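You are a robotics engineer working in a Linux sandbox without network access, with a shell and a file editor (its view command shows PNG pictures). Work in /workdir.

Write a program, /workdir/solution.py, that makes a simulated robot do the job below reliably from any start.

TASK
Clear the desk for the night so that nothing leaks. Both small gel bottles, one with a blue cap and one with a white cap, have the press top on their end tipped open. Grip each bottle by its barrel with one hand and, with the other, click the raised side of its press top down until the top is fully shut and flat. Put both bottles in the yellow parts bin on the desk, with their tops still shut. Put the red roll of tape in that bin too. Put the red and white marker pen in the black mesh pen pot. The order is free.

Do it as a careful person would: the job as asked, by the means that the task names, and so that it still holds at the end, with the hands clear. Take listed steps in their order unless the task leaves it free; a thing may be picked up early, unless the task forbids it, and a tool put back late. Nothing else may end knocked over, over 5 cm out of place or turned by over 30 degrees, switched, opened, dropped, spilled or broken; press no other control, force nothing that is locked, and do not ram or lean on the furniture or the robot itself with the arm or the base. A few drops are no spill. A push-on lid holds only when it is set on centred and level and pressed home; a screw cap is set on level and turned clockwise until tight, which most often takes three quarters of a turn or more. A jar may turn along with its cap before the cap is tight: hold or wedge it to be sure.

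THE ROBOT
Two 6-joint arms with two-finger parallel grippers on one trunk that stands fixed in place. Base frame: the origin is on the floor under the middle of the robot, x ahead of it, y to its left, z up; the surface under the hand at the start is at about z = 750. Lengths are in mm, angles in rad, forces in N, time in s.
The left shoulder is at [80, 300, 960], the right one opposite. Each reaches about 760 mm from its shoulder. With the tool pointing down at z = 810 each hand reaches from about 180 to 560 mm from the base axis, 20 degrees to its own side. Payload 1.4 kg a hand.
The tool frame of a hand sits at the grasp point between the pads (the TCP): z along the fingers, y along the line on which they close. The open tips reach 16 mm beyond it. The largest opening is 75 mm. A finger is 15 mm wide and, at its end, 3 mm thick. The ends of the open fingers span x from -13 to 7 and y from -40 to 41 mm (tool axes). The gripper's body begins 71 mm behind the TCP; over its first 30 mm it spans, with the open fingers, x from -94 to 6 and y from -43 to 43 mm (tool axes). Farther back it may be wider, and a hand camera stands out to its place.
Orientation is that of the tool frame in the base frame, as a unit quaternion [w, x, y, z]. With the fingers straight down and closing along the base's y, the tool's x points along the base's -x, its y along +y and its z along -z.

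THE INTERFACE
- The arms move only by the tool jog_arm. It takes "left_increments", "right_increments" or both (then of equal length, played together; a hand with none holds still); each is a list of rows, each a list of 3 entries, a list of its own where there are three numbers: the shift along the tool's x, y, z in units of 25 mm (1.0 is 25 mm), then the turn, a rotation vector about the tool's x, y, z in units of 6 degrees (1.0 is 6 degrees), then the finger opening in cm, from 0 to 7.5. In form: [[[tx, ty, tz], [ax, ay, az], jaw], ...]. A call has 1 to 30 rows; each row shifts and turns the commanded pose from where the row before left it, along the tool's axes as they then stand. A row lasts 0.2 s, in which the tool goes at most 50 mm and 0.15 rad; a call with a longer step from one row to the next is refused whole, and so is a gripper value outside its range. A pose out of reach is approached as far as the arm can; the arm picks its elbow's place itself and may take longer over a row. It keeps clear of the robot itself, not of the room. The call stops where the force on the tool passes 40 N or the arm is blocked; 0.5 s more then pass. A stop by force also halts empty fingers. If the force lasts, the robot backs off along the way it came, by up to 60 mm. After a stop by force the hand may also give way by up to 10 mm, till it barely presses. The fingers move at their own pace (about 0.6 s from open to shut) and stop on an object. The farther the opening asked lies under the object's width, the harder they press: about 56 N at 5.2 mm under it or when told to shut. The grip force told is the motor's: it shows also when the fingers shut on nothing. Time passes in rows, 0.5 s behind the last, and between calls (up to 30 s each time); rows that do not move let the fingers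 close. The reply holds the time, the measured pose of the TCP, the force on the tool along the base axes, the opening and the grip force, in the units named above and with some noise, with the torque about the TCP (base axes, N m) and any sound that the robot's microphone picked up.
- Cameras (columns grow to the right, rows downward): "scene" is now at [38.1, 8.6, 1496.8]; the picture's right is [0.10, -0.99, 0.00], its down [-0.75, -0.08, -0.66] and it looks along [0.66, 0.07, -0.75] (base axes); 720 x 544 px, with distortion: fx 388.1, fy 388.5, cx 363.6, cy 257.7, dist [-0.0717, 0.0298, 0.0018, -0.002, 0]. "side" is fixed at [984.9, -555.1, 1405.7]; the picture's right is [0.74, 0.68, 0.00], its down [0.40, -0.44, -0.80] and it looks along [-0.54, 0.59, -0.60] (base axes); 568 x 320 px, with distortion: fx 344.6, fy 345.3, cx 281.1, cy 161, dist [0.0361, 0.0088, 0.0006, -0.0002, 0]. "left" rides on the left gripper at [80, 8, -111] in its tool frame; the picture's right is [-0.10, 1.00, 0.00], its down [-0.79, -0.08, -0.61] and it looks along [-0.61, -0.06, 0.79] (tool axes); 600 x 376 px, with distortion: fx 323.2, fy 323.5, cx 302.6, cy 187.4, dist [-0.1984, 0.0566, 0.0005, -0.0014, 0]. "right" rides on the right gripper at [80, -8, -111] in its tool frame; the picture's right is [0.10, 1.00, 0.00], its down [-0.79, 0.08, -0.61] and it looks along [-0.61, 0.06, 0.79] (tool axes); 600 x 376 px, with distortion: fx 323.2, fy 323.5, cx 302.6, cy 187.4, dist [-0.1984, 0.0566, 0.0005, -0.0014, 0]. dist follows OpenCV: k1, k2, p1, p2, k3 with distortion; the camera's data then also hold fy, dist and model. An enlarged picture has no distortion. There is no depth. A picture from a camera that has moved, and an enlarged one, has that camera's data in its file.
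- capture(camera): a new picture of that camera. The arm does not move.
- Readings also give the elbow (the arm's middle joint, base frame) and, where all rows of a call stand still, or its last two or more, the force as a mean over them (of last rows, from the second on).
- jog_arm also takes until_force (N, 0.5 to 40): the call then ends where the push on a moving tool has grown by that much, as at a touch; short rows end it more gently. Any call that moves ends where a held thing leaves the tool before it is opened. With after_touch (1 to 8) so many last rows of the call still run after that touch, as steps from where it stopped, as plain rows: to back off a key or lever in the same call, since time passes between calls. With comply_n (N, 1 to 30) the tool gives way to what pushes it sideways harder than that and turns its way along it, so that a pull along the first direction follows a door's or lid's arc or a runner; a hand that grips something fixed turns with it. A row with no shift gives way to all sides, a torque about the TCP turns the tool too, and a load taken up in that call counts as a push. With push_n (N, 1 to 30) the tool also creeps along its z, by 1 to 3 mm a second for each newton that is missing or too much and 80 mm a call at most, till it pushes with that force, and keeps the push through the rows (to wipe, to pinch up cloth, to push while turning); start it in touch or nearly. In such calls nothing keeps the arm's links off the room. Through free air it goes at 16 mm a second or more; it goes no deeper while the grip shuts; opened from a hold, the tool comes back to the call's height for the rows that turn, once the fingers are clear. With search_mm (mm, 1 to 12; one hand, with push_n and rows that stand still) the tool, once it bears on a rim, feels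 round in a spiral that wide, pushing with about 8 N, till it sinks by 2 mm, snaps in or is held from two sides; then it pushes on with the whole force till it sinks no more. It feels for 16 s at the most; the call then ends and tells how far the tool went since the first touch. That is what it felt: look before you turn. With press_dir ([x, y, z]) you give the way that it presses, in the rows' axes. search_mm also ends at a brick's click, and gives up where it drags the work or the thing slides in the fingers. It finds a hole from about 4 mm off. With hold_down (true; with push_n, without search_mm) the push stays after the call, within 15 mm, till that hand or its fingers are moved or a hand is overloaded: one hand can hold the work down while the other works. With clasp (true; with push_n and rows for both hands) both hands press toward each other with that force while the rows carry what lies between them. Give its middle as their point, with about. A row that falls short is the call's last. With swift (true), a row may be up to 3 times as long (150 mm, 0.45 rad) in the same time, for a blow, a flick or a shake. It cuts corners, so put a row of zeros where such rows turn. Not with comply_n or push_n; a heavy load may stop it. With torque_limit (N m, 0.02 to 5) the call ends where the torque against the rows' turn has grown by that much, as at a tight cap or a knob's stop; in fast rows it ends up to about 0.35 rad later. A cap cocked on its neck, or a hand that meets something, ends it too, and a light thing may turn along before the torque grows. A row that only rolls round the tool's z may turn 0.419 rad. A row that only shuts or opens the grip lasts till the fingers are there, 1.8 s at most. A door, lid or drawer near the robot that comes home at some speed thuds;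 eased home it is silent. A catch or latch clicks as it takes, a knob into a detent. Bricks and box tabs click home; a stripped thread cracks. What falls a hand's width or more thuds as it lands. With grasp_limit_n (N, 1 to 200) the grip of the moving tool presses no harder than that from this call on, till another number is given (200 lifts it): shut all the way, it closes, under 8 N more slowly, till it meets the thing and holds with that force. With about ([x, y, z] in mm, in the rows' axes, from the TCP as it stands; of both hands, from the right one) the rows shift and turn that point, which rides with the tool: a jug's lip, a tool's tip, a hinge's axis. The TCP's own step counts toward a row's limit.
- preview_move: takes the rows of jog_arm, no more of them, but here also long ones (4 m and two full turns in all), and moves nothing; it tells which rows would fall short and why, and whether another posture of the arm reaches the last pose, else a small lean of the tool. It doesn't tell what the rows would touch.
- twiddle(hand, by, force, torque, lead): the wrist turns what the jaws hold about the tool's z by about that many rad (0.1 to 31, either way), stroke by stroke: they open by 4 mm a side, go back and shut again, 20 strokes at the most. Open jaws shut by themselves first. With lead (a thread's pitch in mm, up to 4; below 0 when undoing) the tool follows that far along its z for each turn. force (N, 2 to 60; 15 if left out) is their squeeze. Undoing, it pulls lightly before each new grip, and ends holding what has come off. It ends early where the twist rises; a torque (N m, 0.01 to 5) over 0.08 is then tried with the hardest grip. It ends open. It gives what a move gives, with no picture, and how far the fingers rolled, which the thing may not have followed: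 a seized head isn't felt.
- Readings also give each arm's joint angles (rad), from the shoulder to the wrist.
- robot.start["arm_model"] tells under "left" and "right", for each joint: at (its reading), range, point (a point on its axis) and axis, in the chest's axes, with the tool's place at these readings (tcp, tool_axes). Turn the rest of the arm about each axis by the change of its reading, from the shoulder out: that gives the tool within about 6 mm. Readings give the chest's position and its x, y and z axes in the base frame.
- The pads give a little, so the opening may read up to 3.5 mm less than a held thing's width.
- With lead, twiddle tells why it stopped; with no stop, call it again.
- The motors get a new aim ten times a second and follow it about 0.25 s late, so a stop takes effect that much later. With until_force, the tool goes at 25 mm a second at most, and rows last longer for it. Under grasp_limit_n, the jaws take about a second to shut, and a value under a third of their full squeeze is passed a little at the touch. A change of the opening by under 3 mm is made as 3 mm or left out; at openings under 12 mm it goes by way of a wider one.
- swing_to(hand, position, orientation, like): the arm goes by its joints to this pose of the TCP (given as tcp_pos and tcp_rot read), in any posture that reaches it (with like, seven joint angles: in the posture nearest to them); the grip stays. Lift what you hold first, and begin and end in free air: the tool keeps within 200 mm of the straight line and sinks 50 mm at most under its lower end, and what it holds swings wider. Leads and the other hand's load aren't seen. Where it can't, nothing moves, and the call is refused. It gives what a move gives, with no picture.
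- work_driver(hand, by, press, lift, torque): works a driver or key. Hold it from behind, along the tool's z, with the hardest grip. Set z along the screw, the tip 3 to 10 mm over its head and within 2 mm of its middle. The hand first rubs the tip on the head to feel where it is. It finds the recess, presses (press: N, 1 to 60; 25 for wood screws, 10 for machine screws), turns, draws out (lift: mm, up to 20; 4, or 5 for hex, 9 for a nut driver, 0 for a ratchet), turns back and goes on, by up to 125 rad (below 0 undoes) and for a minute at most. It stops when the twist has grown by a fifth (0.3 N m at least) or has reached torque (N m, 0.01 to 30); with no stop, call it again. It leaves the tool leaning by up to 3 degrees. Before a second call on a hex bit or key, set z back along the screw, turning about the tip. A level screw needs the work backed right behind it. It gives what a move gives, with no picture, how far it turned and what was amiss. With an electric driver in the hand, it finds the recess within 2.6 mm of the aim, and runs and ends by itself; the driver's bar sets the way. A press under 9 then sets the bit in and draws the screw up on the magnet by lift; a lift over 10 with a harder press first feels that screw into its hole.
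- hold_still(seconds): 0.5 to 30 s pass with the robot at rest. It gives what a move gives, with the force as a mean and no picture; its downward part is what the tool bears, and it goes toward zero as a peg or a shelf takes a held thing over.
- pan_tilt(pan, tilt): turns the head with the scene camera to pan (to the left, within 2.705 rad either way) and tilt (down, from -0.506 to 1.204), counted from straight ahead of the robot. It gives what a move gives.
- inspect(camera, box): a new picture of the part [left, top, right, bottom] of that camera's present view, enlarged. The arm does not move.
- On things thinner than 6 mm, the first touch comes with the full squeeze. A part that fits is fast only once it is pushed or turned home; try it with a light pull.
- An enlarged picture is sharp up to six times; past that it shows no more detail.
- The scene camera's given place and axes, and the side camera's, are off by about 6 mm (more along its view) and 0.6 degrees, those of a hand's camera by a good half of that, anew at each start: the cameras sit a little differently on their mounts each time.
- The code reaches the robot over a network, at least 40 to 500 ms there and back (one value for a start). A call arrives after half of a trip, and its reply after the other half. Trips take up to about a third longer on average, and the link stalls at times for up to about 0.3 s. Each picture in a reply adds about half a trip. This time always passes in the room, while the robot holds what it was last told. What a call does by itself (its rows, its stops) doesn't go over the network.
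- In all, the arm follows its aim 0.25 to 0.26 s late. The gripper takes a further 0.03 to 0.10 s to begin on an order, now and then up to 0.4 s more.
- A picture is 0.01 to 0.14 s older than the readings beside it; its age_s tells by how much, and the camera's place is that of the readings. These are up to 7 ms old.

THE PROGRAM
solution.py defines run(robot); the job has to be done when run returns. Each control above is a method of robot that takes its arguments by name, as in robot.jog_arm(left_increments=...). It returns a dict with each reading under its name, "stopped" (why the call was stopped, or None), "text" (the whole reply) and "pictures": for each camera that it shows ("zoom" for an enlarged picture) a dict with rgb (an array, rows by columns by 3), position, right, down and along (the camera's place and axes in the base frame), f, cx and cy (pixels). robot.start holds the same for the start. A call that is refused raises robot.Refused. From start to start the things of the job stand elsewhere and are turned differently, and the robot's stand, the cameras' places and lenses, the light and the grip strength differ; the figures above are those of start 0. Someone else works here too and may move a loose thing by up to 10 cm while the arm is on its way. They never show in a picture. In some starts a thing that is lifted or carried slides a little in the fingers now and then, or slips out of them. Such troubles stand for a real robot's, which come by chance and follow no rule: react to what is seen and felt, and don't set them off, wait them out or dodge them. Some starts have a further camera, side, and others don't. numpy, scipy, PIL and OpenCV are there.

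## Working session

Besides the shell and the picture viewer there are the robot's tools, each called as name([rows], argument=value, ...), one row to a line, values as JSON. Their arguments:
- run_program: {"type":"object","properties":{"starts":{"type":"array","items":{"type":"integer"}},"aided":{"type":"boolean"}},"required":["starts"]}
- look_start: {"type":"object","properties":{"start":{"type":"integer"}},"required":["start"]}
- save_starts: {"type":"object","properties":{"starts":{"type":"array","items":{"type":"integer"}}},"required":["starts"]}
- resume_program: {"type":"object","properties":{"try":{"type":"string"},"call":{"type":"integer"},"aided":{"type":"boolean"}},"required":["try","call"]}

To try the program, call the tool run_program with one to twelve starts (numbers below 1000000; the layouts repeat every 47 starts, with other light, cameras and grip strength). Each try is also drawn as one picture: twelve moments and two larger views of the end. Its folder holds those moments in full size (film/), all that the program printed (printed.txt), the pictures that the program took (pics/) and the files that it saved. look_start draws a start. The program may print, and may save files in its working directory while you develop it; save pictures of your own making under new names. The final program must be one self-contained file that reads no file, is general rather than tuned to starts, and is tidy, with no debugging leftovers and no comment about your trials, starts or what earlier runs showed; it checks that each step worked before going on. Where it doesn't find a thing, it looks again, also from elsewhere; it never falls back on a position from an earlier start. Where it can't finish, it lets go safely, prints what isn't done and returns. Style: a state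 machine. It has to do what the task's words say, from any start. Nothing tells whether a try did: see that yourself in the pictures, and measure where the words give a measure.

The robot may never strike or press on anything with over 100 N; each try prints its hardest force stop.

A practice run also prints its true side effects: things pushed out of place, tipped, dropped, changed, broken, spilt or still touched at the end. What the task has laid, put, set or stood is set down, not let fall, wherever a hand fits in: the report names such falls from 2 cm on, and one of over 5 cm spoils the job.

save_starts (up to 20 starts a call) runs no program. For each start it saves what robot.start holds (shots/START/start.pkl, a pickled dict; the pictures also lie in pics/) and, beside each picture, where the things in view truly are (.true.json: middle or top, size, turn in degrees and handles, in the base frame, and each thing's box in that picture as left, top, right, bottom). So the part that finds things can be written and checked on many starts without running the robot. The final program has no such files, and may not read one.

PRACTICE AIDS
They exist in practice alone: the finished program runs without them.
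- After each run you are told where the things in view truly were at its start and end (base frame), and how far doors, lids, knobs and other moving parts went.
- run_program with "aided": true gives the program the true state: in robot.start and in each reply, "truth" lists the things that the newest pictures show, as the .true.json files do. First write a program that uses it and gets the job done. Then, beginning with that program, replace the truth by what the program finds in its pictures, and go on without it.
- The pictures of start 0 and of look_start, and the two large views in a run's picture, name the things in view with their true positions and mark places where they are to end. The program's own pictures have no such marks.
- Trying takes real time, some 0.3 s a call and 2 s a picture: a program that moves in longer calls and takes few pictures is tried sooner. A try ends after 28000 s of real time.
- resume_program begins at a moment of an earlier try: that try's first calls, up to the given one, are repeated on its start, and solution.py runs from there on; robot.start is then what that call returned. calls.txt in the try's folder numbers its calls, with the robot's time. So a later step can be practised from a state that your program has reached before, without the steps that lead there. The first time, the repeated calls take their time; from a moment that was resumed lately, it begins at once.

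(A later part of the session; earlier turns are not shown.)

```bash
cd /workdir; cat src/c_shapes.py src/d_vision.py
```

```text
# ------------------------------------------------------ shapes and clearance

BOTTLE_HALF_HEIGHT, CAP_TOP, CAP_RADIUS = 44.5, 57.0, 11.5
FINGER_PROFILE = ((16, -6, 3), (8, -13, 6), (0, -21, 9), (-10, -31, 13), (-20, -41, 17),
                  (-33, -57, 27), (-46, -94, 36), (-58, -94, 36))
FINGERTIP = np.array([[x, y, 16.0] for x in (-5.5, 6.5) for y in (-2.5, 2.5)])


def hand_balls(side, jaw):
    """The hand as balls (x, y, z, radius) in the tool frame."""
    balls = []
    for z, edge, thick in FINGER_PROFILE:
        for s in (1, -1):
            if z > -15:
                balls += [(x, s * (jaw / 2 + thick), z, 0) for x in np.linspace(7, edge, 2 + (z < 5))]
                balls += [(x, s * jaw / 2, z, 0) for x in (7, edge)]
            else:
                r = thick / 2
                balls += [(x, s * (jaw / 2 + r), z, r) for x in np.linspace(10 - r, edge + r - 3, 4)]
    balls += [(x, y, -70, 15) for x in np.linspace(-82, -6, 5) for y in (-33, -11, 11, 33)]
    balls += [(-44, 0, z, 33) for z in (-100, -125, -150)]
    balls += [(x, 8 * SIDE[side], -116, 9) for x in range(-4, 70, 12)] + [(86, 8 * SIDE[side], -116, 20)]
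    return np.array(balls, float)


def moved_balls(pose, balls):
    points = carry(pose, balls[:, :3])
    return np.concatenate([points, np.broadcast_to(balls[:, 3:], points.shape[:-1] + (1,))], -1)


def arm_balls(side, q, jaw):
    """The whole arm as balls in the base frame."""
    pose, (top, elbow, wrist, pivot, motor) = (lambda s: (s[0], np.moveaxis(s[1], -2, 0)))(skeleton(side, q))
    centres = [top + (elbow - top) * t for t in (0, 0.25, 0.5, 0.75, 1)]
    centres += [elbow + (wrist - elbow) * t for t in (0.2, 0.4, 0.6, 0.8, 1)] + [pivot, motor]
    centres = np.stack(centres, -2)
    radii = np.broadcast_to(np.array([50.0] * 5 + [42.0] * 5 + [40.0, 38.0])[:, None], centres.shape[:-1] + (1,))
    return np.concatenate([moved_balls(pose, hand_balls(side, jaw)), np.concatenate([centres, radii], -1)], -2)


def gap_between(balls, others):
    """Least distance from each set of balls to the matching set of others."""
    a, b = balls[..., :3] - others[..., :1, :3], others[..., :3] - others[..., :1, :3]
    square = (a * a).sum(-1)[..., None] + (b * b).sum(-1)[..., None, :] - 2 * a @ np.swapaxes(b, -1, -2)
    return (np.sqrt(np.maximum(square, 0)) - balls[..., 3:] - others[..., None, :, 3]).min((-1, -2))


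def prism_distance(points, prism):
    """Signed distance to an upright prism with rounded corners, hollow if it has a wall."""
    x, y, half_x, half_y, corner, low, high, wall = prism
    dx, dy = np.abs(points[:, 0] - x) - half_x + corner, np.abs(points[:, 1] - y) - half_y + corner
    flat = np.hypot(np.maximum(dx, 0), np.maximum(dy, 0)) + np.minimum(np.maximum(dx, dy), 0) - corner
    if wall:
        flat = np.abs(flat + wall / 2) - wall / 2
    tall = np.maximum(low - points[:, 2], points[:, 2] - high)
    return np.hypot(np.maximum(flat, 0), np.maximum(tall, 0)) + np.minimum(np.maximum(flat, tall), 0)


def ring_of_balls(radius, z, size, count):
    return [(radius * math.cos(a), radius * math.sin(a), z, size) for a in np.arange(count) * 2 * np.pi / count]


BEAM = (-100, 0, 270, 440, 0, 0, 858, 0)
PRISMS = {
    "bottle": [(0, 0, 19, 12.5, 10, -44.5, 31, 0), (0, 0, 11.5, 11.5, 11.5, 31, 60, 0)],
    "tape": [(0, 0, 31, 31, 31, -9.5, 9.5, 15)],
    "marker": [(0, 0, 67.5, 9.5, 4, -9, 10, 0)],
    "pot": [(0, 0, 40, 40, 40, -49, 49, 3)],
    "bin": [(71.5, 0, 3.5, 117.5, 0, -62.5, 62.5, 0), (-71.5, 0, 3.5, 117.5, 0, -62.5, 62.5, 0),
            (0, 114.5, 75, 3, 0, -62.5, 62.5, 0), (0, 110, 75, 7.5, 0, 52, 62.5, 0),
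            (0, -114.5, 75, 3, 0, -62.5, 5, 0)],
}
BALLS = {kind: np.array(balls, float) for kind, balls in {
    "bottle": [(x, 0, z, 12.5) for x in (-7, 7) for z in (-32, -15, 2, 19)] + [(0, 0, 46, 12)],
    "tape": ring_of_balls(22, 0, 9.5, 14),
    "marker": [(x, 0, 0, 9) for x in np.linspace(-58.5, 58.5, 12)],
    "pot": ring_of_balls(25, -34, 15, 8) + ring_of_balls(25, 34, 15, 8),
    "bin": [(x, y, z, 12) for z in (-50.5, 0, 50.5) for x in np.linspace(-64, 64, 7)
            for y in np.linspace(-107, 107, 11) if abs(x) > 63 or abs(y) > 106],
}.items()}
REST_HEIGHT = {"bottle": 44.5, "tape": 9.5, "marker": 9.0, "pot": 49.0, "bin": 62.5}
CONTAINER_FLOOR = DESK + 4.0
CLUTTER_HEIGHT = 55.0
MAP_CORNER, MAP_CELL, MAP_CELLS = np.array([100.0, -600.0]), 4.0, (240, 320)
ROOMY = 30.0


def map_cells(points):
    cells = np.rint((points[..., :2] - MAP_CORNER) / MAP_CELL).astype(int)
    return np.clip(cells[..., 0], 0, MAP_CELLS[0] - 1), np.clip(cells[..., 1], 0, MAP_CELLS[1] - 1)


def map_points():
    return np.concatenate([MAP_CORNER + MAP_CELL * np.moveaxis(np.indices(MAP_CELLS), 0, -1),
                           np.full(MAP_CELLS + (1,), DESK)], -1)


def distance_to(kind, pose, balls):
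    """Distance of each ball of a flat list to a thing; exact up to ROOMY."""
    reach = max(math.hypot(abs(p[0]) + p[2], abs(p[1]) + p[3], max(-p[5], p[6])) for p in PRISMS[kind])
    offset = balls[:, :3] - pose[:3, 3]
    near = np.flatnonzero(np.einsum("ij,ij->i", offset, offset) < (reach + ROOMY + balls[:, 3]) ** 2)
    local = offset[near] @ pose[:3, :3]
    distance = np.full(len(balls), ROOMY)
    distance[near] = np.min([prism_distance(local, p) for p in PRISMS[kind]], 0) - balls[near, 3]
    return distance


# ------------------------------------------------------------------- vision

def ramp(x, zero, one):
    return np.clip((x - zero) / (one - zero), 0, 1)


class View:
    """A picture with its lens, the camera pose as read, and soft colour maps."""

    def __init__(self, picture, camera, joints=None):
        self.camera, self.joints, self.rgb = camera, joints, picture["rgb"]
        axes = np.stack([picture["right"], picture["down"], picture["along"]], 1)
        self.read = frame(picture["position"], Rotation.from_matrix(axes).as_matrix())
        self.pose = self.read
        self.focal = np.array([picture["f"], picture.get("fy", picture["f"])])
        self.centre = np.array([picture["cx"], picture["cy"]])
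        self.distortion = picture.get("dist")
        self.size = np.array(self.rgb.shape[1::-1])
        self.open = np.ones(self.rgb.shape[:2], np.float32)
        hsv = cv2.cvtColor(cv2.GaussianBlur(self.rgb.astype(np.float32) / 255, (0, 0), 0.8), cv2.COLOR_RGB2HSV)
        hue, sat, val = (hsv[..., 0] + 60) % 360 - 60, hsv[..., 1], hsv[..., 2]
        self.colours = {
            "red": ramp(hue, 20, 10) * ramp(hue, -40, -25) * ramp(sat, 0.25, 0.42) * ramp(val, 0.08, 0.14),
            "yellow": ramp(sat * hue / 60, 0.34, 0.46) * ramp(hue, 33, 38) * ramp(hue, 70, 60) * ramp(val, 0.1, 0.16),
            "blue": ramp(hue, 215, 230) * ramp(hue, 299, 280) * ramp(sat, 0.12, 0.26),
            "white": ramp(sat, 0.36, 0.2) * ramp(val, 0.22, 0.32),
            "dark": ramp(sat, 0.45, 0.25) * ramp(val, 0.36, 0.26),
            "green": ramp(hue, 50, 70) * ramp(hue, 170, 150) * ramp(sat, 0.08, 0.16),
            "wood": ramp(hue, 10, 17) * ramp(hue, 50, 42) * ramp(sat, 0.14, 0.24) * ramp(val, 0.08, 0.13),
        }

    def depth(self, points):
        return (points - self.pose[:3, 3]) @ self.pose[:3, 2]

    def project(self, points):
        d = (points - self.pose[:3, 3]) @ self.pose[:3, :3]
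        z = np.maximum(d[..., 2], 1.0)
        x, y = d[..., 0] / z, d[..., 1] / z
        if self.distortion is not None:
            k1, k2, p1, p2, k3 = self.distortion
            r2 = np.minimum(x * x + y * y, 2.0)
            k = 1 + r2 * (k1 + r2 * (k2 + r2 * k3))
            x, y = x * k + 2 * p1 * x * y + p2 * (r2 + 2 * x * x), y * k + p1 * (r2 + 2 * y * y) + 2 * p2 * x * y
        return np.stack([x, y], -1) * self.focal + self.centre

    def sample(self, image, pixels, order=1):
        return map_coordinates(image, [pixels[..., 1], pixels[..., 0]], order=order, mode="nearest")

    def shows(self, pixels):
        """Which pixels lie in the picture and are not covered by the robot."""
        inside = ((pixels > 2) & (pixels < self.size - 3)).all(-1)
        return inside & (self.sample(self.open, pixels, 0) > 0.5)

    def cover(self, points):
        """Mark the outline of a convex body as covered."""
        points = points[self.depth(points) > 15]
        if len(points) > 2:
            pixels = np.clip(self.project(points), -4000, 4000).astype(np.int32)
            cv2.fillConvexPoly(self.open, cv2.convexHull(pixels), 0.0)


def discs(*rings, count=32):
    return np.array([ball[:3] for radius, z in rings for ball in ring_of_balls(radius, z, 0, count)])


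def rod(*rings):
    return discs(*rings)[:, [2, 0, 1]]


def block(xs, ys, zs):
    return np.array([[x, y, z] for x in xs for y in ys for z in zs], float)


def bin_wall(bottom, top):
    return np.vstack([block(*bottom, [-62.5]), block(*top)])


def finger(sign, jaw, profile, grow=0.0):
    return np.vstack([block((7 + grow, edge - grow), sign * np.array([jaw / 2 - grow, jaw / 2 + thick + grow]), [z + grow])
                      for z, edge, thick in profile])


CAP = discs((CAP_RADIUS, 32), (CAP_RADIUS, CAP_TOP))
OUTLINES = {
    "blue bottle": [(CAP, "blue")],
    "white bottle": [(CAP, "white")],
    "tape": [(discs((31, -9.5), (31, 9.5)), "red")],
    "marker": [(rod((9, 20), (9, 62), (7, 67.5)), "red"), (rod((8.5, -59), (8.5, 17)), "white"),
               (rod((8.5, -67.5), (8.5, -59)), "red")],
    "pot": [(discs((40, -49), (40, 49)), "dark")],
    "bin": [(bin_wall(((66 * s, 69 * s), (-114, 114)), ((70 * s, 73 * s), (-117, 117), [62.5])), "yellow") for s in (1, -1)]
    + [(bin_wall(((-69, 69), (111, 114)), ((-73, 73), (114, 117), [62.5])), "yellow"),
       (bin_wall(((-69, 69), (-111, -114)), ((-71, 71), (-112, -115), [3])), "yellow"),
       (block((-69, 69), (-114, 114), (-62.5, -58)), "yellow")],
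}
LABELS = {1: (block((-15, 15), (9, 12.5), (-37, 19)), "white"), -1: (block((-13, 13), (-9.5, -12.5), (-33, 16)), "green")}
FINGER_ENDS = ((16, -6, 3), (0, -21, 9), (-20, -41, 17))


def outline(view, parts, pose, most=90):
    """Points of the parts' outlines in their own frame, outward directions in the picture, and colours."""
    hulls = []
    for points, colour in parts:
        pixels = view.project(carry(pose, points)).astype(np.float32)
        order = cv2.convexHull(pixels, returnPoints=False)[:, 0]
        order = np.r_[order, order[0]]
        edges = np.diff(pixels[order], axis=0)
        hulls.append((points[order], pixels[order], unit(edges[:, ::-1] * [1, -1]), np.linalg.norm(edges, axis=1) + 1e-9))
    spacing = max(sum(hull[3].sum() for hull in hulls) / (most * len(parts) ** 0.5), 2.0)
    found = []
    for i, (points, pixels, normals, lengths) in enumerate(hulls):
        ends = np.r_[0, np.cumsum(lengths)]
        way = np.arange(0, ends[-1], spacing)
        edge = np.minimum(np.searchsorted(ends, way, side="right") - 1, len(lengths) - 1)
        spots = points[edge] + np.diff(points, axis=0)[edge] * ((way - ends[edge]) / lengths[edge])[:, None]
        beyond = view.project(carry(pose, spots)) + 2 * normals[edge]
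        keep = np.ones(len(spots), bool)
        for j, other in enumerate(hulls):
            if j != i and parts[j][1] == parts[i][1]:
                keep &= ((beyond[:, None] - other[1][:-1]) * other[2]).sum(-1).max(1) > 0
        found.append((spots[keep], normals[edge][keep], np.full(keep.sum(), parts[i][1])))
    return [np.concatenate(column) for column in zip(*found)]


def nearest_edges(view, pixels, normals, colours, reach):
    """Along each normal, how far off the colour ends, and how clearly."""
    half = 3
    offsets = np.arange(-reach - half, reach + half + 1)
    profile = np.zeros((len(pixels), len(offsets)))
    for colour in set(colours):
        i = colours == colour
        profile[i] = view.sample(view.colours[colour], pixels[i, None] + normals[i, None] * offsets[:, None])
    windows = np.lib.stride_tricks.sliding_window_view(profile, 2 * half + 1, axis=1)
    contrast = windows @ np.r_[np.ones(half), 0, -np.ones(half)] / half
    best = np.argmax(contrast * (1 - 0.3 * np.abs(offsets[half:-half]) / reach), 1)
    rows = np.arange(len(best))
    fall = np.maximum(-np.diff(windows[rows, best], axis=1), 0) ** 2
    return best - reach + fall @ (np.arange(2 * half) - half + 0.5) / (fall.sum(1) + 1e-9), contrast[rows, best]


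class Fit:
    """A model's outline fitted to a picture.

    twist is the measured change from the expected pose and noise its covariance; share tells how
    much of the outline is in sight, quality how much of that lies on an edge of the right colour.
    """

    def __init__(self, view, parts, expected, start, leeway, in_sight, slack=5.0):
        self.pose, self.quality, self.share = start, 0.0, 0.0
        scale = view.focal[0] / max(view.depth(start[:3, 3]), 50)
        stiffness = np.linalg.inv(leeway)
        twist = twist_between(expected, start)
        for reach in np.maximum(np.array([1, 0.6, 0.35, 0.2]) * slack * scale, 2.5):
            spots, normals, colours = outline(view, parts, self.pose)
            points = carry(self.pose, spots)
            pixels = view.project(points)
            seen = in_sight(points, pixels)
            offset, contrast = nearest_edges(view, pixels, normals, colours, int(reach + 0.5))
            edges = pixels + normals * offset[:, None]
            trust = np.where(seen & (contrast > 0.25) & view.shows(edges), np.minimum(contrast, 0.7) / 0.7, 0)
            if np.count_nonzero(trust) < 8:
                return
            for _ in range(3):
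                points = carry(self.pose, spots)
                pixels = view.project(points)
                error = ((edges - pixels) * normals).sum(1)
                slope = ((view.project(points[:, None] + 0.1 * np.eye(3)) - pixels[:, None]) * normals[:, None]).sum(-1) / 0.1
                slope = np.c_[slope, np.cross(points - self.pose[:3, 3], slope)]
                weight = trust / (1 + (error / max(reach / 3, 0.6 * scale)) ** 2) * 25 / len(spots) / max(0.7, 0.3 * scale) ** 2
                information, pull = (slope.T * weight) @ slope, (slope.T * weight) @ (error + slope @ twist)
                twist = np.linalg.solve(information + stiffness, pull)
                self.pose = nudged(expected, twist)
        self.share = seen.mean()
        self.quality = ((trust > 0) & (np.abs(error) < max(1.3, 1.3 * scale))).sum() / seen.sum()
        vague = np.diag(np.repeat([1 / 200 ** 2, 1 / 2 ** 2], 3))
        self.noise = np.linalg.inv(information + vague)
        self.twist = self.noise @ (pull + vague @ twist)


def sweep(view, parts, postures, centre, radius, step):
    """Slide a model, in each of its postures, over the desk; returns (score, pose), best first."""
    tile = 72.0 if view.camera != "scene" else 144.0
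    tiles = int(np.ceil(2 * radius / tile))
    tile = 2 * radius / tiles
    cells = np.linspace(-tile / 2, tile / 2, int(tile / step) + 2)
    shifts = block(cells, cells, [0])
    middles = (np.arange(tiles) - (tiles - 1) / 2) * tile
    found = []
    for middle in block(centre[0] + middles, centre[1] + middles, [0]):
        for posture in postures:
            pose = shifted(posture, middle)
            key = view.project(carry(pose, parts[0][0].mean(0)[None]) + shifts)
            likely = (view.sample(view.colours[parts[0][1]], key, 0) > 0.3) | (len(parts[0][0]) == 64 and parts[0][1] != "blue" and parts[0][1] != "white")
            likely &= ((key > 0) & (key < view.size)).all(1) & (view.depth(pose[:3, 3] + shifts) > 70)
            if not likely.any():
                continue
            spots, normals, colours = outline(view, parts, pose, 28)
            across = 0.8 * step * normals @ view.pose[:3, :2].T
            points = carry(pose, spots) + shifts[likely, None]
            inner, outer = view.project(points - across), view.project(points + across)
            seen = view.shows(inner) & view.shows(outer)
            contrast = np.zeros(seen.shape)
            for colour in set(colours):
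                i, image = colours == colour, view.colours[colour]
                contrast[:, i] = view.sample(image, inner[:, i], 0) - view.sample(image, outer[:, i], 0)
            score = (contrast * seen).sum(1) / (0.8 * seen.sum(1) + 0.2 * len(spots))
            found.append((score.max(), shifted(pose, shifts[likely][score.argmax()])))
    return sorted(found, key=lambda item: -item[0])
```

```bash
cd /workdir; cat src/f_plan.py
```

```text
# ----------------------------------------------------------------- planning

IMPOSSIBLE = 1000.0
APPROACH = 55.0
OPEN_JAW = {"bottle": 48.0, "tape": 33.0, "marker": 42.0, "bin": 34.0, "pot": 30.0}
FREE_JAW = {"bottle": 37.0, "tape": 27.0, "marker": 36.0}
PRESS_LEVER = 6.0


def search(cost, bounds, rng, first=12000, rounds=7, brood=10):
    """Random search that closes in on the cheapest parameters; returns them and their cost."""
    low, high = np.array(bounds, float).T
    trials = rng.uniform(low, high, (first, len(low)))
    trials[0] = (low + high) / 2
    costs = cost(trials)
    for i in range(rounds):
        best = np.argsort(costs)[:20]
        parents = np.repeat(trials[best], brood, 0)
        change = rng.normal(size=parents.shape) * (rng.random(parents.shape) < 0.5)
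        children = np.clip(parents + change * (high - low) * 0.13 * 0.78 ** i, low, high)
        trials, costs = np.vstack([trials[best], children]), np.r_[costs[best], cost(children)]
    best = costs.argmin()
    return trials[best:best + 1], float(costs[best])


def barrier(lack, slope):
    """No cost while nothing is lacking, else prohibitive and growing."""
    return np.where(lack > 0, IMPOSSIBLE + slope * lack, 0.0)


def staged(cheap, dear, most=350):
    """Add a slow cost to the best candidates of a quick one; the rest count as impossible."""
    chosen = np.argsort(cheap)[:most]
    chosen = chosen[cheap[chosen] < IMPOSSIBLE]
    total = cheap + 4 * IMPOSSIBLE
    if len(chosen):
        total[chosen] = cheap[chosen] + dear(chosen)
    return total


def way_out(pose, upward, length, count):
    """Poses on a straight line away from tool poses, between backward (0) and upward (1)."""
    way = unit(upward[:, None] * UP - (1 - upward[:, None]) * pose[:, :3, 2])
    along = np.linspace(0, 1, count)[:, None] * (way * np.reshape(length(way), (-1, 1)))[:, None]
    return shifted(pose[:, None], along)


def lowest(pose, balls):
    return (pose[..., 2, :3] @ balls[:, :3].T - balls[:, 3]).min(-1) + pose[..., 2, 3]


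def tilt_of(pose):
    return np.arccos(np.clip(pose[..., 2, 2], -1, 1))


class Planner:
    """Finds poses and paths that keep the joints in range and the arms off everything."""

    def __init__(self, world, arms):
        self.world, self.arms = world, arms
        self.rng = np.random.default_rng(0)

    def joint_cost(self, side, q):
        """Cost of sequences of postures (..., steps, 6) for coming near a joint's end."""
        room = joint_room(q - self.arms[side].offsets).min(-1)
        return barrier(-room, 500) + 120 * np.maximum(0.2 - room, 0)

    def gaps(self, side, balls, skip=(), near=(), other=True):
        """Clearances of ball sets (..., n, 4): desk, beam, other arm, things, and last the clutter."""
        shape, flat = balls.shape[:-1], balls.reshape(-1, 4)
        low = np.flatnonzero(flat[:, 2] - flat[:, 3] < DESK + 170)
        some = flat[low]
        bottom = some[:, 2] - some[:, 3]

        def least(chosen, distance):
            full = np.full(len(flat), ROOMY)
            full[chosen] = np.minimum(distance, ROOMY)
            return full.reshape(shape).min(-1)

        gaps = [least(low, 2 * (bottom - DESK) + 12), least(low, prism_distance(some, BEAM) - some[:, 3] - 8)]
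        if other:
            arm = self.arms["left" if side == "right" else "right"]
            theirs = arm_balls(arm.side, arm.q, arm.width)
            close = np.flatnonzero(((flat[:, :3] > theirs[:, :3].min(0) - 130)
                                    & (flat[:, :3] < theirs[:, :3].max(0) + 130)).all(1))
            between = (cdist(flat[close, :3], theirs[:, :3]) - theirs[:, 3]).min(1) - flat[close, 3]
            gaps.append(least(close, between - 14))
        for thing in self.world.things.values():
            if thing.pose is not None and thing not in skip:
                distance = distance_to(thing.kind, thing.pose, some)
                gaps.append(least(low, distance + 6 * (thing in near)))
        gaps.append(least(low, np.maximum(self.world.clutter[map_cells(some)] - some[:, 3],
                                          bottom - DESK - CLUTTER_HEIGHT)))
        return np.stack(gaps, -1)

    @staticmethod
    def crowding(gaps, need=6.0):
        """Cost of clearances (..., steps, obstacles); clutter is only guessed, so it forbids nothing."""
        tight = ((ROOMY - np.maximum(gaps, 0)) / 6) ** 2
        return (barrier(need - gaps[..., :-1].min((-1, -2)), 10) + tight.max(-2).sum(-1) + tight.mean(-2).sum(-1)
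                + 8 * np.clip(5 - gaps[..., -1].min(-1), 0, 25))

    def body(self, side, q, jaw, kind=None, grip=None):
        """Balls of an arm and, if grip gives its pose in the tool frame, of what it holds."""
        balls = arm_balls(side, q, jaw)
        if kind is None:
            return balls
        return np.concatenate([balls, moved_balls(tool_pose(side, q) @ grip, BALLS[kind])], -2)

    # ---- free paths

    def path(self, side, goal, load=None):
        """A joint path to the goal posture through two points on the way."""
        arm = self.arms[side]
        start = arm.q
        kind, grip = (load.kind, load.grip) if load else (None, None)
        jaw = max(arm.width, arm.jaw)
        travel = np.linalg.norm(np.diff(arm_balls(side, np.linspace(start, goal, 6), jaw)[..., :3], axis=0), axis=-1)
        count = int(np.clip(travel.sum(0).max() / 75, 2, 12))

        def postures(x):
            corners = np.linspace(start, goal, 4) + np.pad(x.reshape(-1, 2, 6), ((0, 0), (1, 1), (0, 0)))
            part = np.arange(1, count + 1)[:, None] / count
            return (corners[:, :-1, None] + np.diff(corners, axis=1)[:, :, None] * part).reshape(len(x), -1, 6)

        def cost(x):
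            q = postures(x)
            ends = min(joint_room(np.array([start, goal]) - arm.offsets).min(), 0)
            cheap = barrier(ends - 0.005 - joint_room(q - arm.offsets).min(-1), 500) + 6 * (x * x).sum(1) ** 0.5
            if kind == "bottle":
                tilts = tilt_of(tool_pose(side, q) @ grip)
                cheap += 150 * np.maximum(tilts.max(1) - np.maximum(tilts[:, 0], tilts[:, -1]) - 0.2, 0)

            def dear(i):
                gaps = self.gaps(side, self.body(side, q[i], jaw, kind, grip), skip=[load])
                return self.crowding(np.minimum(gaps + relief, ROOMY), 8.0) + 3 * np.mean(
                    ((ROOMY - np.minimum(gaps, ROOMY)) / 6) ** 2, 1).sum(-1)
            return staged(cheap, dear, 60)

        end_gaps = self.gaps(side, self.body(side, np.array([start, goal]), jaw, kind, grip), skip=[load])
        steps = np.arange(1, 3 * count + 1)[:, None]
        relief = np.maximum(np.maximum(ROOMY - end_gaps[0], 0) * 0.5 ** (steps - 1),
                            np.maximum(ROOMY - end_gaps[1], 0) * 0.5 ** (3 * count - steps))
        best = np.zeros((1, 12))
        price = cost(best)[0]
        spread = np.tile([0.25, 0.55, 0.55, 0.55, 0.35, 0.4], 2)
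        for scale in (0.5, 1.0, 1.5):
            if price < (12 if scale == 0.5 else 150):
                break
            x, new_price = search(cost, np.outer(spread * scale, [-1, 1]), self.rng, 120, 5, 3)
            if new_price < price:
                best, price = x, new_price
        if price >= IMPOSSIBLE:
            raise Trouble(f"no free path for the {side} arm")
        return postures(best)[0]

    # ---- grips

    @staticmethod
    def grips(thing, x):
        """Tool poses that grip a thing, and their cost, from four numbers between -1 and 1."""
        a, b, c, d = x.T
        if thing.kind == "tape":
            pitch = 0.2 + 0.55 * b
            turn = pointing(3.3 * a, pitch)
            wall = thing.pose[:3, 3] + 23.5 * np.where(c > 0, 1, -1)[:, None] * turn[:, :, 1]
            pose, cost = frame(wall - turn @ [-2.0, 0, 9.0], turn), 12 * pitch ** 2
        elif thing.kind == "bottle" and thing.upright:
            pitch = 0.4 + 0.95 * b
            height = 35 + 16 * np.cos(pitch) + 7 * np.abs(np.sin(pitch))
            pose, cost = thing.pose @ frame(height[:, None] * UP, pointing(3.3 * a, pitch)), 6 * pitch ** 2
        else:
            if thing.kind == "marker":
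                axis = thing.pose[:3, 0] * np.where(d > 0, 1, -1)[:, None]
                along = 16 + 32 * np.abs(d)
                cost = 0.3 * np.abs(along - 36)
            else:
                axis = thing.pose[:3, 2] * np.ones((len(x), 1))
                along, cost = 44 + 0 * d, 0 * d
            pitch, lean = 0.3 + 0.7 * b, 0.2 * a
            heading = np.arctan2(-axis[:, 1], -axis[:, 0])
            turn = spin("z", heading) @ spin("x", lean) @ pointing(0 * a, pitch, np.pi * (c > 0))
            pose = frame(thing.pose[:3, 3] + axis * along[:, None] - turn @ [0, 0, 6.0], turn)
            cost = cost + 10 * pitch ** 2 + 900 * lean ** 2
        fingers = hand_balls("left", OPEN_JAW[thing.kind])[:30]
        rise = np.maximum(DESK + 1 - lowest(pose, fingers), 0)
        return shifted(pose, rise[:, None] * UP), cost + barrier(rise - 6, 10)

    def move(self, side, thing, spot, held=False, effort=1):
        """Plan to take a thing (unless it is held) to a spot; returns a Move."""
        kind = thing.kind

        def build(x):
            if held:
                take, cost = np.repeat((thing.pose @ inverse(thing.grip))[None], len(x), 0), 0.0
            else:
                take, cost = self.grips(thing, x[:, :4])
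            grip = inverse(take) @ thing.pose
            rest, rest_cost = spot.poses(thing, x[:, 6:], grip)
            depth = np.maximum(spot.rim + 14 - lowest(rest, BALLS[kind]), 35)
            come = way_out(take, 0.6 * x[:, 4], lambda way: APPROACH, 3)
            leave = way_out(rest @ inverse(grip), x[:, 5], lambda way: depth / np.maximum(way[:, 2], 0.45), 5)
            return come, leave, grip, rest, cost + rest_cost

        def cost(x):
            come, leave, grip, _, cheap = build(x)
            q_come = joints_for(side, np.concatenate([come, shifted(come[:, :1], 30 * UP)], 1))
            q_leave = joints_for(side, leave)
            cheap = cheap + self.joint_cost(side, q_leave) + (0 if held else self.joint_cost(side, q_come))

            def dear(i):
                balls = self.body(side, q_leave[i], FREE_JAW[kind], kind, grip[i, None])
                total = self.crowding(self.gaps(side, balls, skip=[thing], other=False))
                if not held:
                    balls = self.body(side, q_come[i, :3], OPEN_JAW[kind])
                    total += self.crowding(self.gaps(side, balls, near=[thing], other=False))
                return total
            return staged(cheap, dear)

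        bounds = [(-1, 1)] * 4 + [(0, 1), (0.2, 1)] + spot.bounds(thing)
        x, price = search(cost, bounds, self.rng, 12000 * effort, 6 + 2 * effort, 10 * effort)
        come, leave, _, rest, _ = build(x)
        return Move(side, thing, spot, price, come[0, 0], come[0, -1], leave[0, 0], leave[0, -1], rest[0])

    def slide(self, side, thing, wish, goal=None, ignore=()):
        """Plan to pinch the rim of a container and slide it to the goal, or to where wish is least."""
        home, jaw = thing.pose, OPEN_JAW[thing.kind]
        part = np.linspace(0, 1, 8)[:, None]

        def build(x):
            if thing.kind == "bin":
                back = np.abs(x[:, 0]) < 0.33
                rim = np.where(back[:, None], np.c_[42 * x[:, 1], 111 + 0 * back], np.c_[71 * np.sign(x[:, 0]), 88 * x[:, 1]])
                heading = np.where(back, 0, np.pi / 2) + np.pi * (x[:, 2] > 0)
                top, cost = 62.5, 12.0 * back
            else:
                rim = 39 * np.c_[np.cos(3.3 * x[:, 0]), np.sin(3.3 * x[:, 0])]
                heading, top, cost = 3.3 * x[:, 0] + np.pi / 2 + np.pi * (x[:, 2] > 0), 49.0, 0.0
            turn = pointing(heading, x[:, 3])
            take = home @ frame(np.c_[rim, top - 14 + 16 * np.cos(x[:, 3]) + 7 * np.sin(x[:, 3]) - 6], turn)
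            change = x[:, 5:8] if goal is None else np.tile(twist_between(home, goal)[[0, 1, 5]], (len(x), 1))
            steps = change[:, None] * part + 4 * part * (1 - part) * x[:, None, 8:11]
            track = frame(home[:3, 3] + steps * [1, 1, 0], spin("z", yaw_of(home) + steps[..., 2]))
            cost = cost + (np.linalg.norm(np.diff(steps * [1, 1, 90], axis=1), axis=-1).sum(1)) / 8
            return way_out(take, x[:, 4], lambda way: 45, 3), track, inverse(take) @ home, cost

        def cost(x):
            come, track, grip, cheap = build(x)
            hand = track @ inverse(grip)[:, None]
            leave = shifted(hand[:, -1:], (come[:, -1, :3, 3] - come[:, 0, :3, 3])[:, None])
            q = joints_for(side, np.concatenate([come, hand, leave], 1))
            cheap = cheap + self.joint_cost(side, q) + wish(track[:, -1])

            def dear(i):
                total = self.crowding(self.gaps(side, self.body(side, q[i, :3], jaw), ignore, [thing], False))
                skip = [thing, *ignore]
                total += self.crowding(self.gaps(side, self.body(side, q[i, 3:], jaw), skip, other=False))
                swept = self.gaps(side, moved_balls(track[i, 1:-1 if goal is not None else None], BALLS[thing.kind]), skip, other=False)
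                total += self.crowding(swept[..., 1:])
                return total + self.world.off_desk(thing.kind, track[i]).max(1)
            return staged(cheap, dear, 200)

        bounds = [(-1, 1)] * 3 + [(0.2, 1.2), (0.4, 1), (-260, 130), (-260, 260), (-1.2, 1.2),
                                  (-70, 70), (-70, 70), (-0.4, 0.4)]
        x, price = search(cost, bounds, self.rng, 30000, 9)
        come, track, grip, _ = build(x)
        move = Move(side, thing, None, price, come[0, 0], come[0, -1], None, None, track[0, -1])
        move.track = track[0]
        return move

    def station(self, holder, bottle, wish=None):
        """Plan a barrel grip and a press, where the bottle stands or, given a wish, on a new place."""
        presser = "left" if holder == "right" else "right"

        def build(x):
            stand = np.repeat(bottle.pose[None], len(x), 0)
            if wish:
                stand = frame(np.c_[x[:, 7:9], np.full(len(x), DESK + BOTTLE_HALF_HEIGHT)], spin("z", x[:, 9]))
            hold = stand @ frame(x[:, 2:3] * UP, pointing(np.pi * (x[:, 0] > 0), x[:, 1], np.pi))
            turn = pointing(yaw_of(hold @ frame(rotation=spin("y", -np.pi / 2))) + np.pi + x[:, 3], x[:, 4], x[:, 5])
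            return stand, way_out(hold, 0.5 * x[:, 6], lambda way: APPROACH, 3), self.press_pose(stand, turn)

        def cost(x):
            stand, come, press = build(x)
            q_hold = joints_for(holder, come)
            q_press = joints_for(presser, shifted(press[:, None], np.outer([-8, 10, 45], UP)))
            cheap = self.joint_cost(holder, q_hold) + self.joint_cost(presser, q_press) + 8 * x[:, 4] ** 2
            if wish:
                cheap += wish(stand) + self.world.off_desk("bottle", stand)

            def dear(i):
                holding = self.body(holder, q_hold[i], OPEN_JAW["bottle"])
                pressing = self.body(presser, q_press[i], 0)
                total = self.crowding(self.gaps(holder, holding, [bottle], other=False))
                total += self.crowding(self.gaps(presser, pressing, [bottle], other=False))
                total += self.crowding(self.gaps(holder, moved_balls(stand[i, None], BALLS["bottle"]),
                                                 [bottle], other=False)[..., 1:], 12.0)
                between = gap_between(pressing, self.body(holder, q_hold[i, :1], 25))
                lack = (np.array([14, 24, 24]) - between).max(1)
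                return total + barrier(lack, 10) + 3 * np.maximum(lack + 12, 0)
            return staged(cheap, dear, 200)

        bounds = [(-1, 1), (0.65, 1.0), (0, 17), (-1.3, 1.3), (0.3, 1.0), (-3.6, 3.6), (0, 1),
                  (300, 640), (-230, 260), (-3.3, 3.3)]
        x, price = search(cost, bounds, self.rng, 60000 if wish else 6000, 9)
        stand, come, press = build(x)
        return Station(holder, presser, price, stand[0], come[0, 0], come[0, -1], press[0, :3, :3])

    @staticmethod
    def press_pose(stand, turn):
        """The tool pose whose shut fingertips touch the raised side of a top that lies flat."""
        corners = FINGERTIP @ np.swapaxes(turn, -1, -2)
        height = corners[..., 2:] - corners[..., 2:].min(-2, keepdims=True)
        weight = np.exp(-height / 1.5)
        tip = (corners * weight).sum(-2) / weight.sum(-2)
        tip[..., 2] = corners[..., 2].min(-1)
        return frame(carry(stand, np.array([[0, PRESS_LEVER, CAP_TOP]]))[..., 0, :] - tip, turn)


class Station:
    """Where a bottle stands to be shut, how one hand holds it, and how the other is turned."""

    def __init__(self, holder, presser, cost, stand, hold, before, turn):
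        self.holder, self.presser, self.cost = holder, presser, cost
        self.stand, self.hold, self.before, self.turn = stand, hold, before, turn


class Move:
    """A planned pick and place: tool poses at and before the grip, and at and above the release."""

    def __init__(self, side, thing, spot, cost, take, before, put, above, rest):
        self.side, self.thing, self.spot, self.cost = side, thing, spot, cost
        self.take, self.before, self.put, self.above, self.rest = take, before, put, above, rest


class InBin:
    """Anywhere on the floor of the bin, let go no higher than most_fall."""

    def __init__(self, container, most_fall):
        self.container, self.most_fall, self.rim = container, most_fall, DESK + 125

    def bounds(self, thing):
        lean = 0.7 if thing.kind == "tape" else 0.0
        return [(-50, 50), (-95, 95), (-3.3, 3.3), (-lean, lean), (-lean, lean), (0, self.most_fall)]

    def poses(self, thing, x, grip):
        turn = spin("x", x[:, 3]) @ spin("y", x[:, 4]) @ spin("z", x[:, 2])
        pose = frame(carry(self.container.pose, np.c_[x[:, :2], 0 * x[:, 0]]), turn)
        lift = x[:, 5] * (thing.kind == "tape")
        pose[:, 2, 3] += CONTAINER_FLOOR + lift - lowest(pose, BALLS[thing.kind])
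        fall = pose[:, 2, 3] - CONTAINER_FLOOR - REST_HEIGHT[thing.kind]
        return pose, 4 * fall + barrier(fall - self.most_fall - 0.5, 10)


class InPot:
    """Standing on the floor of the pot, with the end far from the fingers down."""

    def __init__(self, container):
        self.container, self.rim = container, DESK + 98

    def bounds(self, thing):
        return [(-14, 14), (-14, 14), (-3.3, 3.3), (-0.3, 0.3), (-0.3, 0.3)]

    def poses(self, thing, x, grip):
        up_end = np.sign(inverse(grip)[:, 0, 3])
        turn = spin("x", x[:, 3]) @ spin("y", x[:, 4]) @ spin("z", x[:, 2]) @ spin("y", -up_end * np.pi / 2)
        pose = frame(self.container.pose[:3, 3] + np.c_[x[:, :2], 0 * x[:, 0]], turn)
        pose[:, 2, 3] += CONTAINER_FLOOR + 2 - lowest(pose, BALLS[thing.kind])
        return pose, 60 * (x[:, 3] ** 2 + x[:, 4] ** 2)


class OnDesk:
    """Resting on a free part of the desk; wish(poses) prices the places."""

    def __init__(self, world, wish, around=(480, 50, 0), spread=(260, 330, 3.3)):
        self.world, self.wish, self.container, self.rim = world, wish, None, DESK
        self.around, self.spread = np.array(around, float), np.array(spread, float)

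    def bounds(self, thing):
        return list(zip(self.around - self.spread, self.around + self.spread))

    def poses(self, thing, x, grip):
        pose = frame(np.c_[x[:, :2], np.full(len(x), DESK + REST_HEIGHT[thing.kind])], spin("z", x[:, 2]))
        return pose, self.wish(pose) + self.world.off_desk(thing.kind, pose)
```

```bash
cd /workdir; cat dev/fake.py dev/p2.py; cat dev/common.py common.py 2>/dev/null; nproc; free -g
```

```text
import sys,time; sys.path.insert(0,'/workdir/dev')
from common import truth,start
for f in 'a_kin c_shapes f_plan'.split(): exec(open(f'/workdir/src/{f}.py').read())
np.set_printoptions(precision=0,suppress=True,linewidth=200); rad=np.radians
NAMES={'blue':('hand gel bottle','bottle'),'white':('nearly empty gel bottle','bottle'),'tape':('insulating tape','tape'),'marker':('marker pen','marker'),'pot':('pen pot','pot'),'bin':('parts bin','bin')}
class T:
    def __init__(s,name,kind,pose): s.name,s.kind,s.pose,s.upright=name,kind,pose,True
class W:
    def __init__(s,n):
        t=truth(n); s.things={k:T(k,kind,frame(t[nm]['centre'][:2]+[DESK+REST_HEIGHT[kind]],spin('z',rad(t[nm]['yaw'])))) for k,(nm,kind) in NAMES.items()}
        s.clutter=np.full(MAP_CELLS,99.)
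        foot=np.vstack([moved_balls(t.pose,BALLS[t.kind])[:,:2] for t in s.things.values()])
        m=np.zeros(MAP_CELLS,np.uint8); cv2.fillConvexPoly(m,cv2.convexHull(np.rint((foot-MAP_CORNER)/MAP_CELL).astype(np.int32)[:,::-1].copy()),1)
        s.inland=(cv2.distanceTransform(m,cv2.DIST_L2,5)-cv2.distanceTransform(1-m,cv2.DIST_L2,5))*MAP_CELL
    def off_desk(s,kind,pose): return barrier({'bin':40,'bottle':12}.get(kind,25)-s.inland[map_cells(pose[...,:3,3])],5)
class FA:
    def __init__(s,side): s.side=side; s.offsets=np.zeros(6); s.q=joints_for(side,frame([380,400*SIDE[side],1060],pointing(rad(15)*SIDE[side],rad(35)))); s.width=s.jaw=75
def setup(n):
    w=W(n); return w,Planner(w,{s:FA(s) for s in SIDE})

def reachable(side):
    def wish(pose):
        d=shoulder(side)[:2]-pose[:,:2,3]; D=np.linalg.norm(d,axis=1); psi=np.arccos(np.clip((-pose[:,:2,1]*d).sum(1)/D,-1,1))
        return 1.5*np.maximum(D-np.interp(psi,[.5,1.05,1.5],[660,620,585]),0)
    return wish
import pickle
def TH(r): return {t['name']:t for t in r['truth']}
def proj(c,P):
    d=np.asarray(P,float)-c['position']; x=d@c['right']/(d@c['along']); y=d@c['down']/(d@c['along'])
    if 'dist' in c:
        k1,k2,p1,p2,k3=c['dist']; r2=x*x+y*y; f=1+k1*r2+k2*r2*r2+k3*r2**3
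        x,y=x*f+2*p1*x*y+p2*(r2+2*x*x),y*f+p1*(r2+2*y*y)+2*p2*x*y
    return np.stack([c['cx']+c['f']*x,c['cy']+c.get('fy',c['f'])*y],-1)
def zoom(robot,cam,c,P,half):
    u,v=proj(c,P); H,W=c['rgb'].shape[:2]; hv=half*H/W
    u=min(max(u,half),W-half); v=min(max(v,hv),H-hv)
    return robot.inspect(camera=cam,box=[int(u-half),int(v-hv),int(u+half),int(v+hv)])
rad=np.radians
NAMES={'blue':('hand gel bottle','bottle'),'white':('nearly empty gel bottle','bottle'),'tape':('insulating tape','tape'),'marker':('marker pen','marker'),'pot':('pen pot','pot'),'bin':('parts bin','bin')}
class T:
    def __init__(s,name,kind,pose): s.name,s.kind,s.pose,s.upright=name,kind,pose,True
class W:
    def __init__(s,n):
        t=n; s.things={k:T(k,kind,frame(t[nm]['centre'][:2]+[DESK+REST_HEIGHT[kind]],spin('z',rad(t[nm]['yaw'])))) for k,(nm,kind) in NAMES.items()}
        s.clutter=np.full(MAP_CELLS,99.)
        foot=np.vstack([moved_balls(t.pose,BALLS[t.kind])[:,:2] for t in s.things.values()])
        m=np.zeros(MAP_CELLS,np.uint8); cv2.fillConvexPoly(m,cv2.convexHull(np.rint((foot-MAP_CORNER)/MAP_CELL).astype(np.int32)[:,::-1].copy()),1)
        s.inland=(cv2.distanceTransform(m,cv2.DIST_L2,5)-cv2.distanceTransform(1-m,cv2.DIST_L2,5))*MAP_CELL
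    def off_desk(s,kind,pose): return barrier({'bin':40,'bottle':12}.get(kind,25)-s.inland[map_cells(pose[...,:3,3])],5)

def run(robot):
    np.set_printoptions(precision=1,suppress=True,linewidth=200)
    A={'left':Arm(robot,'left',np.array([-0.0114,0.0517,-0.073,0.0779,0.025,0.0284])),'right':Arm(robot,'right',np.array([0.0014,-0.0033,0.0065,0.0024,0.0096,-0.002]))}
    w=W(TH(robot.start)); P=Planner(w,A); log=[]
    def lg(a): log.append((a.side,a.aim.copy(),a.read.copy(),a.reply[a.side+'_force'],a.reply[a.side+'_ft_torque']))
    def go(a,T,load=None): a.follow(P.path(a.side,joints_for(a.side,T),load)); lg(a); print(' go miss %.1f'%a.miss(T))
    def park(a): go(a,frame([380,400*SIDE[a.side],1060],pointing(rad(15)*SIDE[a.side],rad(35))))
    for a in A.values(): a.resync(); park(a)
    for name,top in (('white','white press top'),('blue','blue press top')):
        b=w.things[name]; nm=NAMES[name][0]
        def upd(r):
            t=TH(r); print('   ',t.get(nm,{}).get('centre'),t.get(nm,{}).get('yaw'),t.get(nm,{}).get('tilt'),t.get(top,{}).get('now'))
            if nm in t: b.pose=frame(t[nm]['centre'][:2]+[794.5],spin('z',rad(t[nm]['yaw'])))
            return list(r['pictures'].values())[0]
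        st=min((P.station(h,b) for h in SIDE),key=lambda s:s.cost); print('in place',st.cost)
        if st.cost>200:
            st=min((P.station(h,b,lambda p:0) for h in SIDE),key=lambda s:s.cost); print(st.holder,st.cost,st.stand[:3,3],np.degrees(yaw_of(st.stand)))
            spot=OnDesk(w,lambda p:0,[*st.stand[:2,3],yaw_of(st.stand)],(0,0,0))
            m=min((P.move(s,b,spot) for s in SIDE),key=lambda m:m.cost); print(m.side,m.cost); a=A[m.side]
            a.jaw=48; go(a,m.before); print(a.glide(m.take,1.5,15),a.fingers(0,25)); b.grip=inverse(a.pose)@b.pose
            a.glide(shifted(a.pose,30*UP),10); go(a,m.above,b); print(a.glide(m.put,1.5,12)); a.fingers(37); b.pose=m.rest; a.glide(m.above,10); park(a)
        H,R=A[st.holder],A[st.presser]
        H.jaw=48; go(H,st.before); upd(robot.capture(camera=H.side)); k=b.pose@inverse(st.stand); print(H.glide(k@st.hold,1.5,12),H.fingers(0,12)); pl=upd(robot.capture(camera=H.side))
        Pp=P.press_pose(b.pose,k[:3,:3]@st.turn); print(np.degrees(joints_for(R.side,Pp)),Pp[:3,2])
        R.jaw=0; go(R,shifted(Pp,45*UP)); print(R.glide(shifted(Pp,10*UP),1.0,10)); c=b.pose[:3,3]+57*UP
        pr=upd(robot.capture(camera=R.side)); zoom(robot,R.side,pr,c,70); zoom(robot,H.side,pl,c,90)
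        print(R.glide(shifted(Pp,4*UP),1.5,4))
        for i in range(6):
            s=R.push(np.array([0,0,-3.]),2); lg(R)
            print(i,b.pose[:3,:3].T@(R.pose[:3,3]-Pp[:3,3]),R.reply[R.side+'_force'],s[s.find('heard'):][:40] if 'heard' in s else '')
            upd(zoom(robot,H.side,pl,c,90))
            if 'heard' in s: break
        R.push(np.array([0,0,3.*i]),2); R.glide(shifted(Pp,12*UP),5); pr=upd(robot.capture(camera=R.side)); zoom(robot,R.side,pr,c,70); zoom(robot,H.side,pl,c,90)
        R.glide(shifted(Pp,45*UP),10); park(R); H.fingers(48); H.glide(k@st.before,10); park(H)
        pickle.dump(log,open('log.pkl','wb'))
import json,glob,pickle,os,numpy as np
def truth(n):
    th={}
    for f in glob.glob(f'/workdir/shots/{n}/pics/*.true.json'):
        for t in json.load(open(f))['things']: th[t['name']]=t
    return th
def start(n): return pickle.load(open(f'/workdir/shots/{n}/start.pkl','rb'))
2
               total        used        free      shared  buff/cache   available
Mem:               3           0           3           0           0           3
Swap:              0           0           0
```

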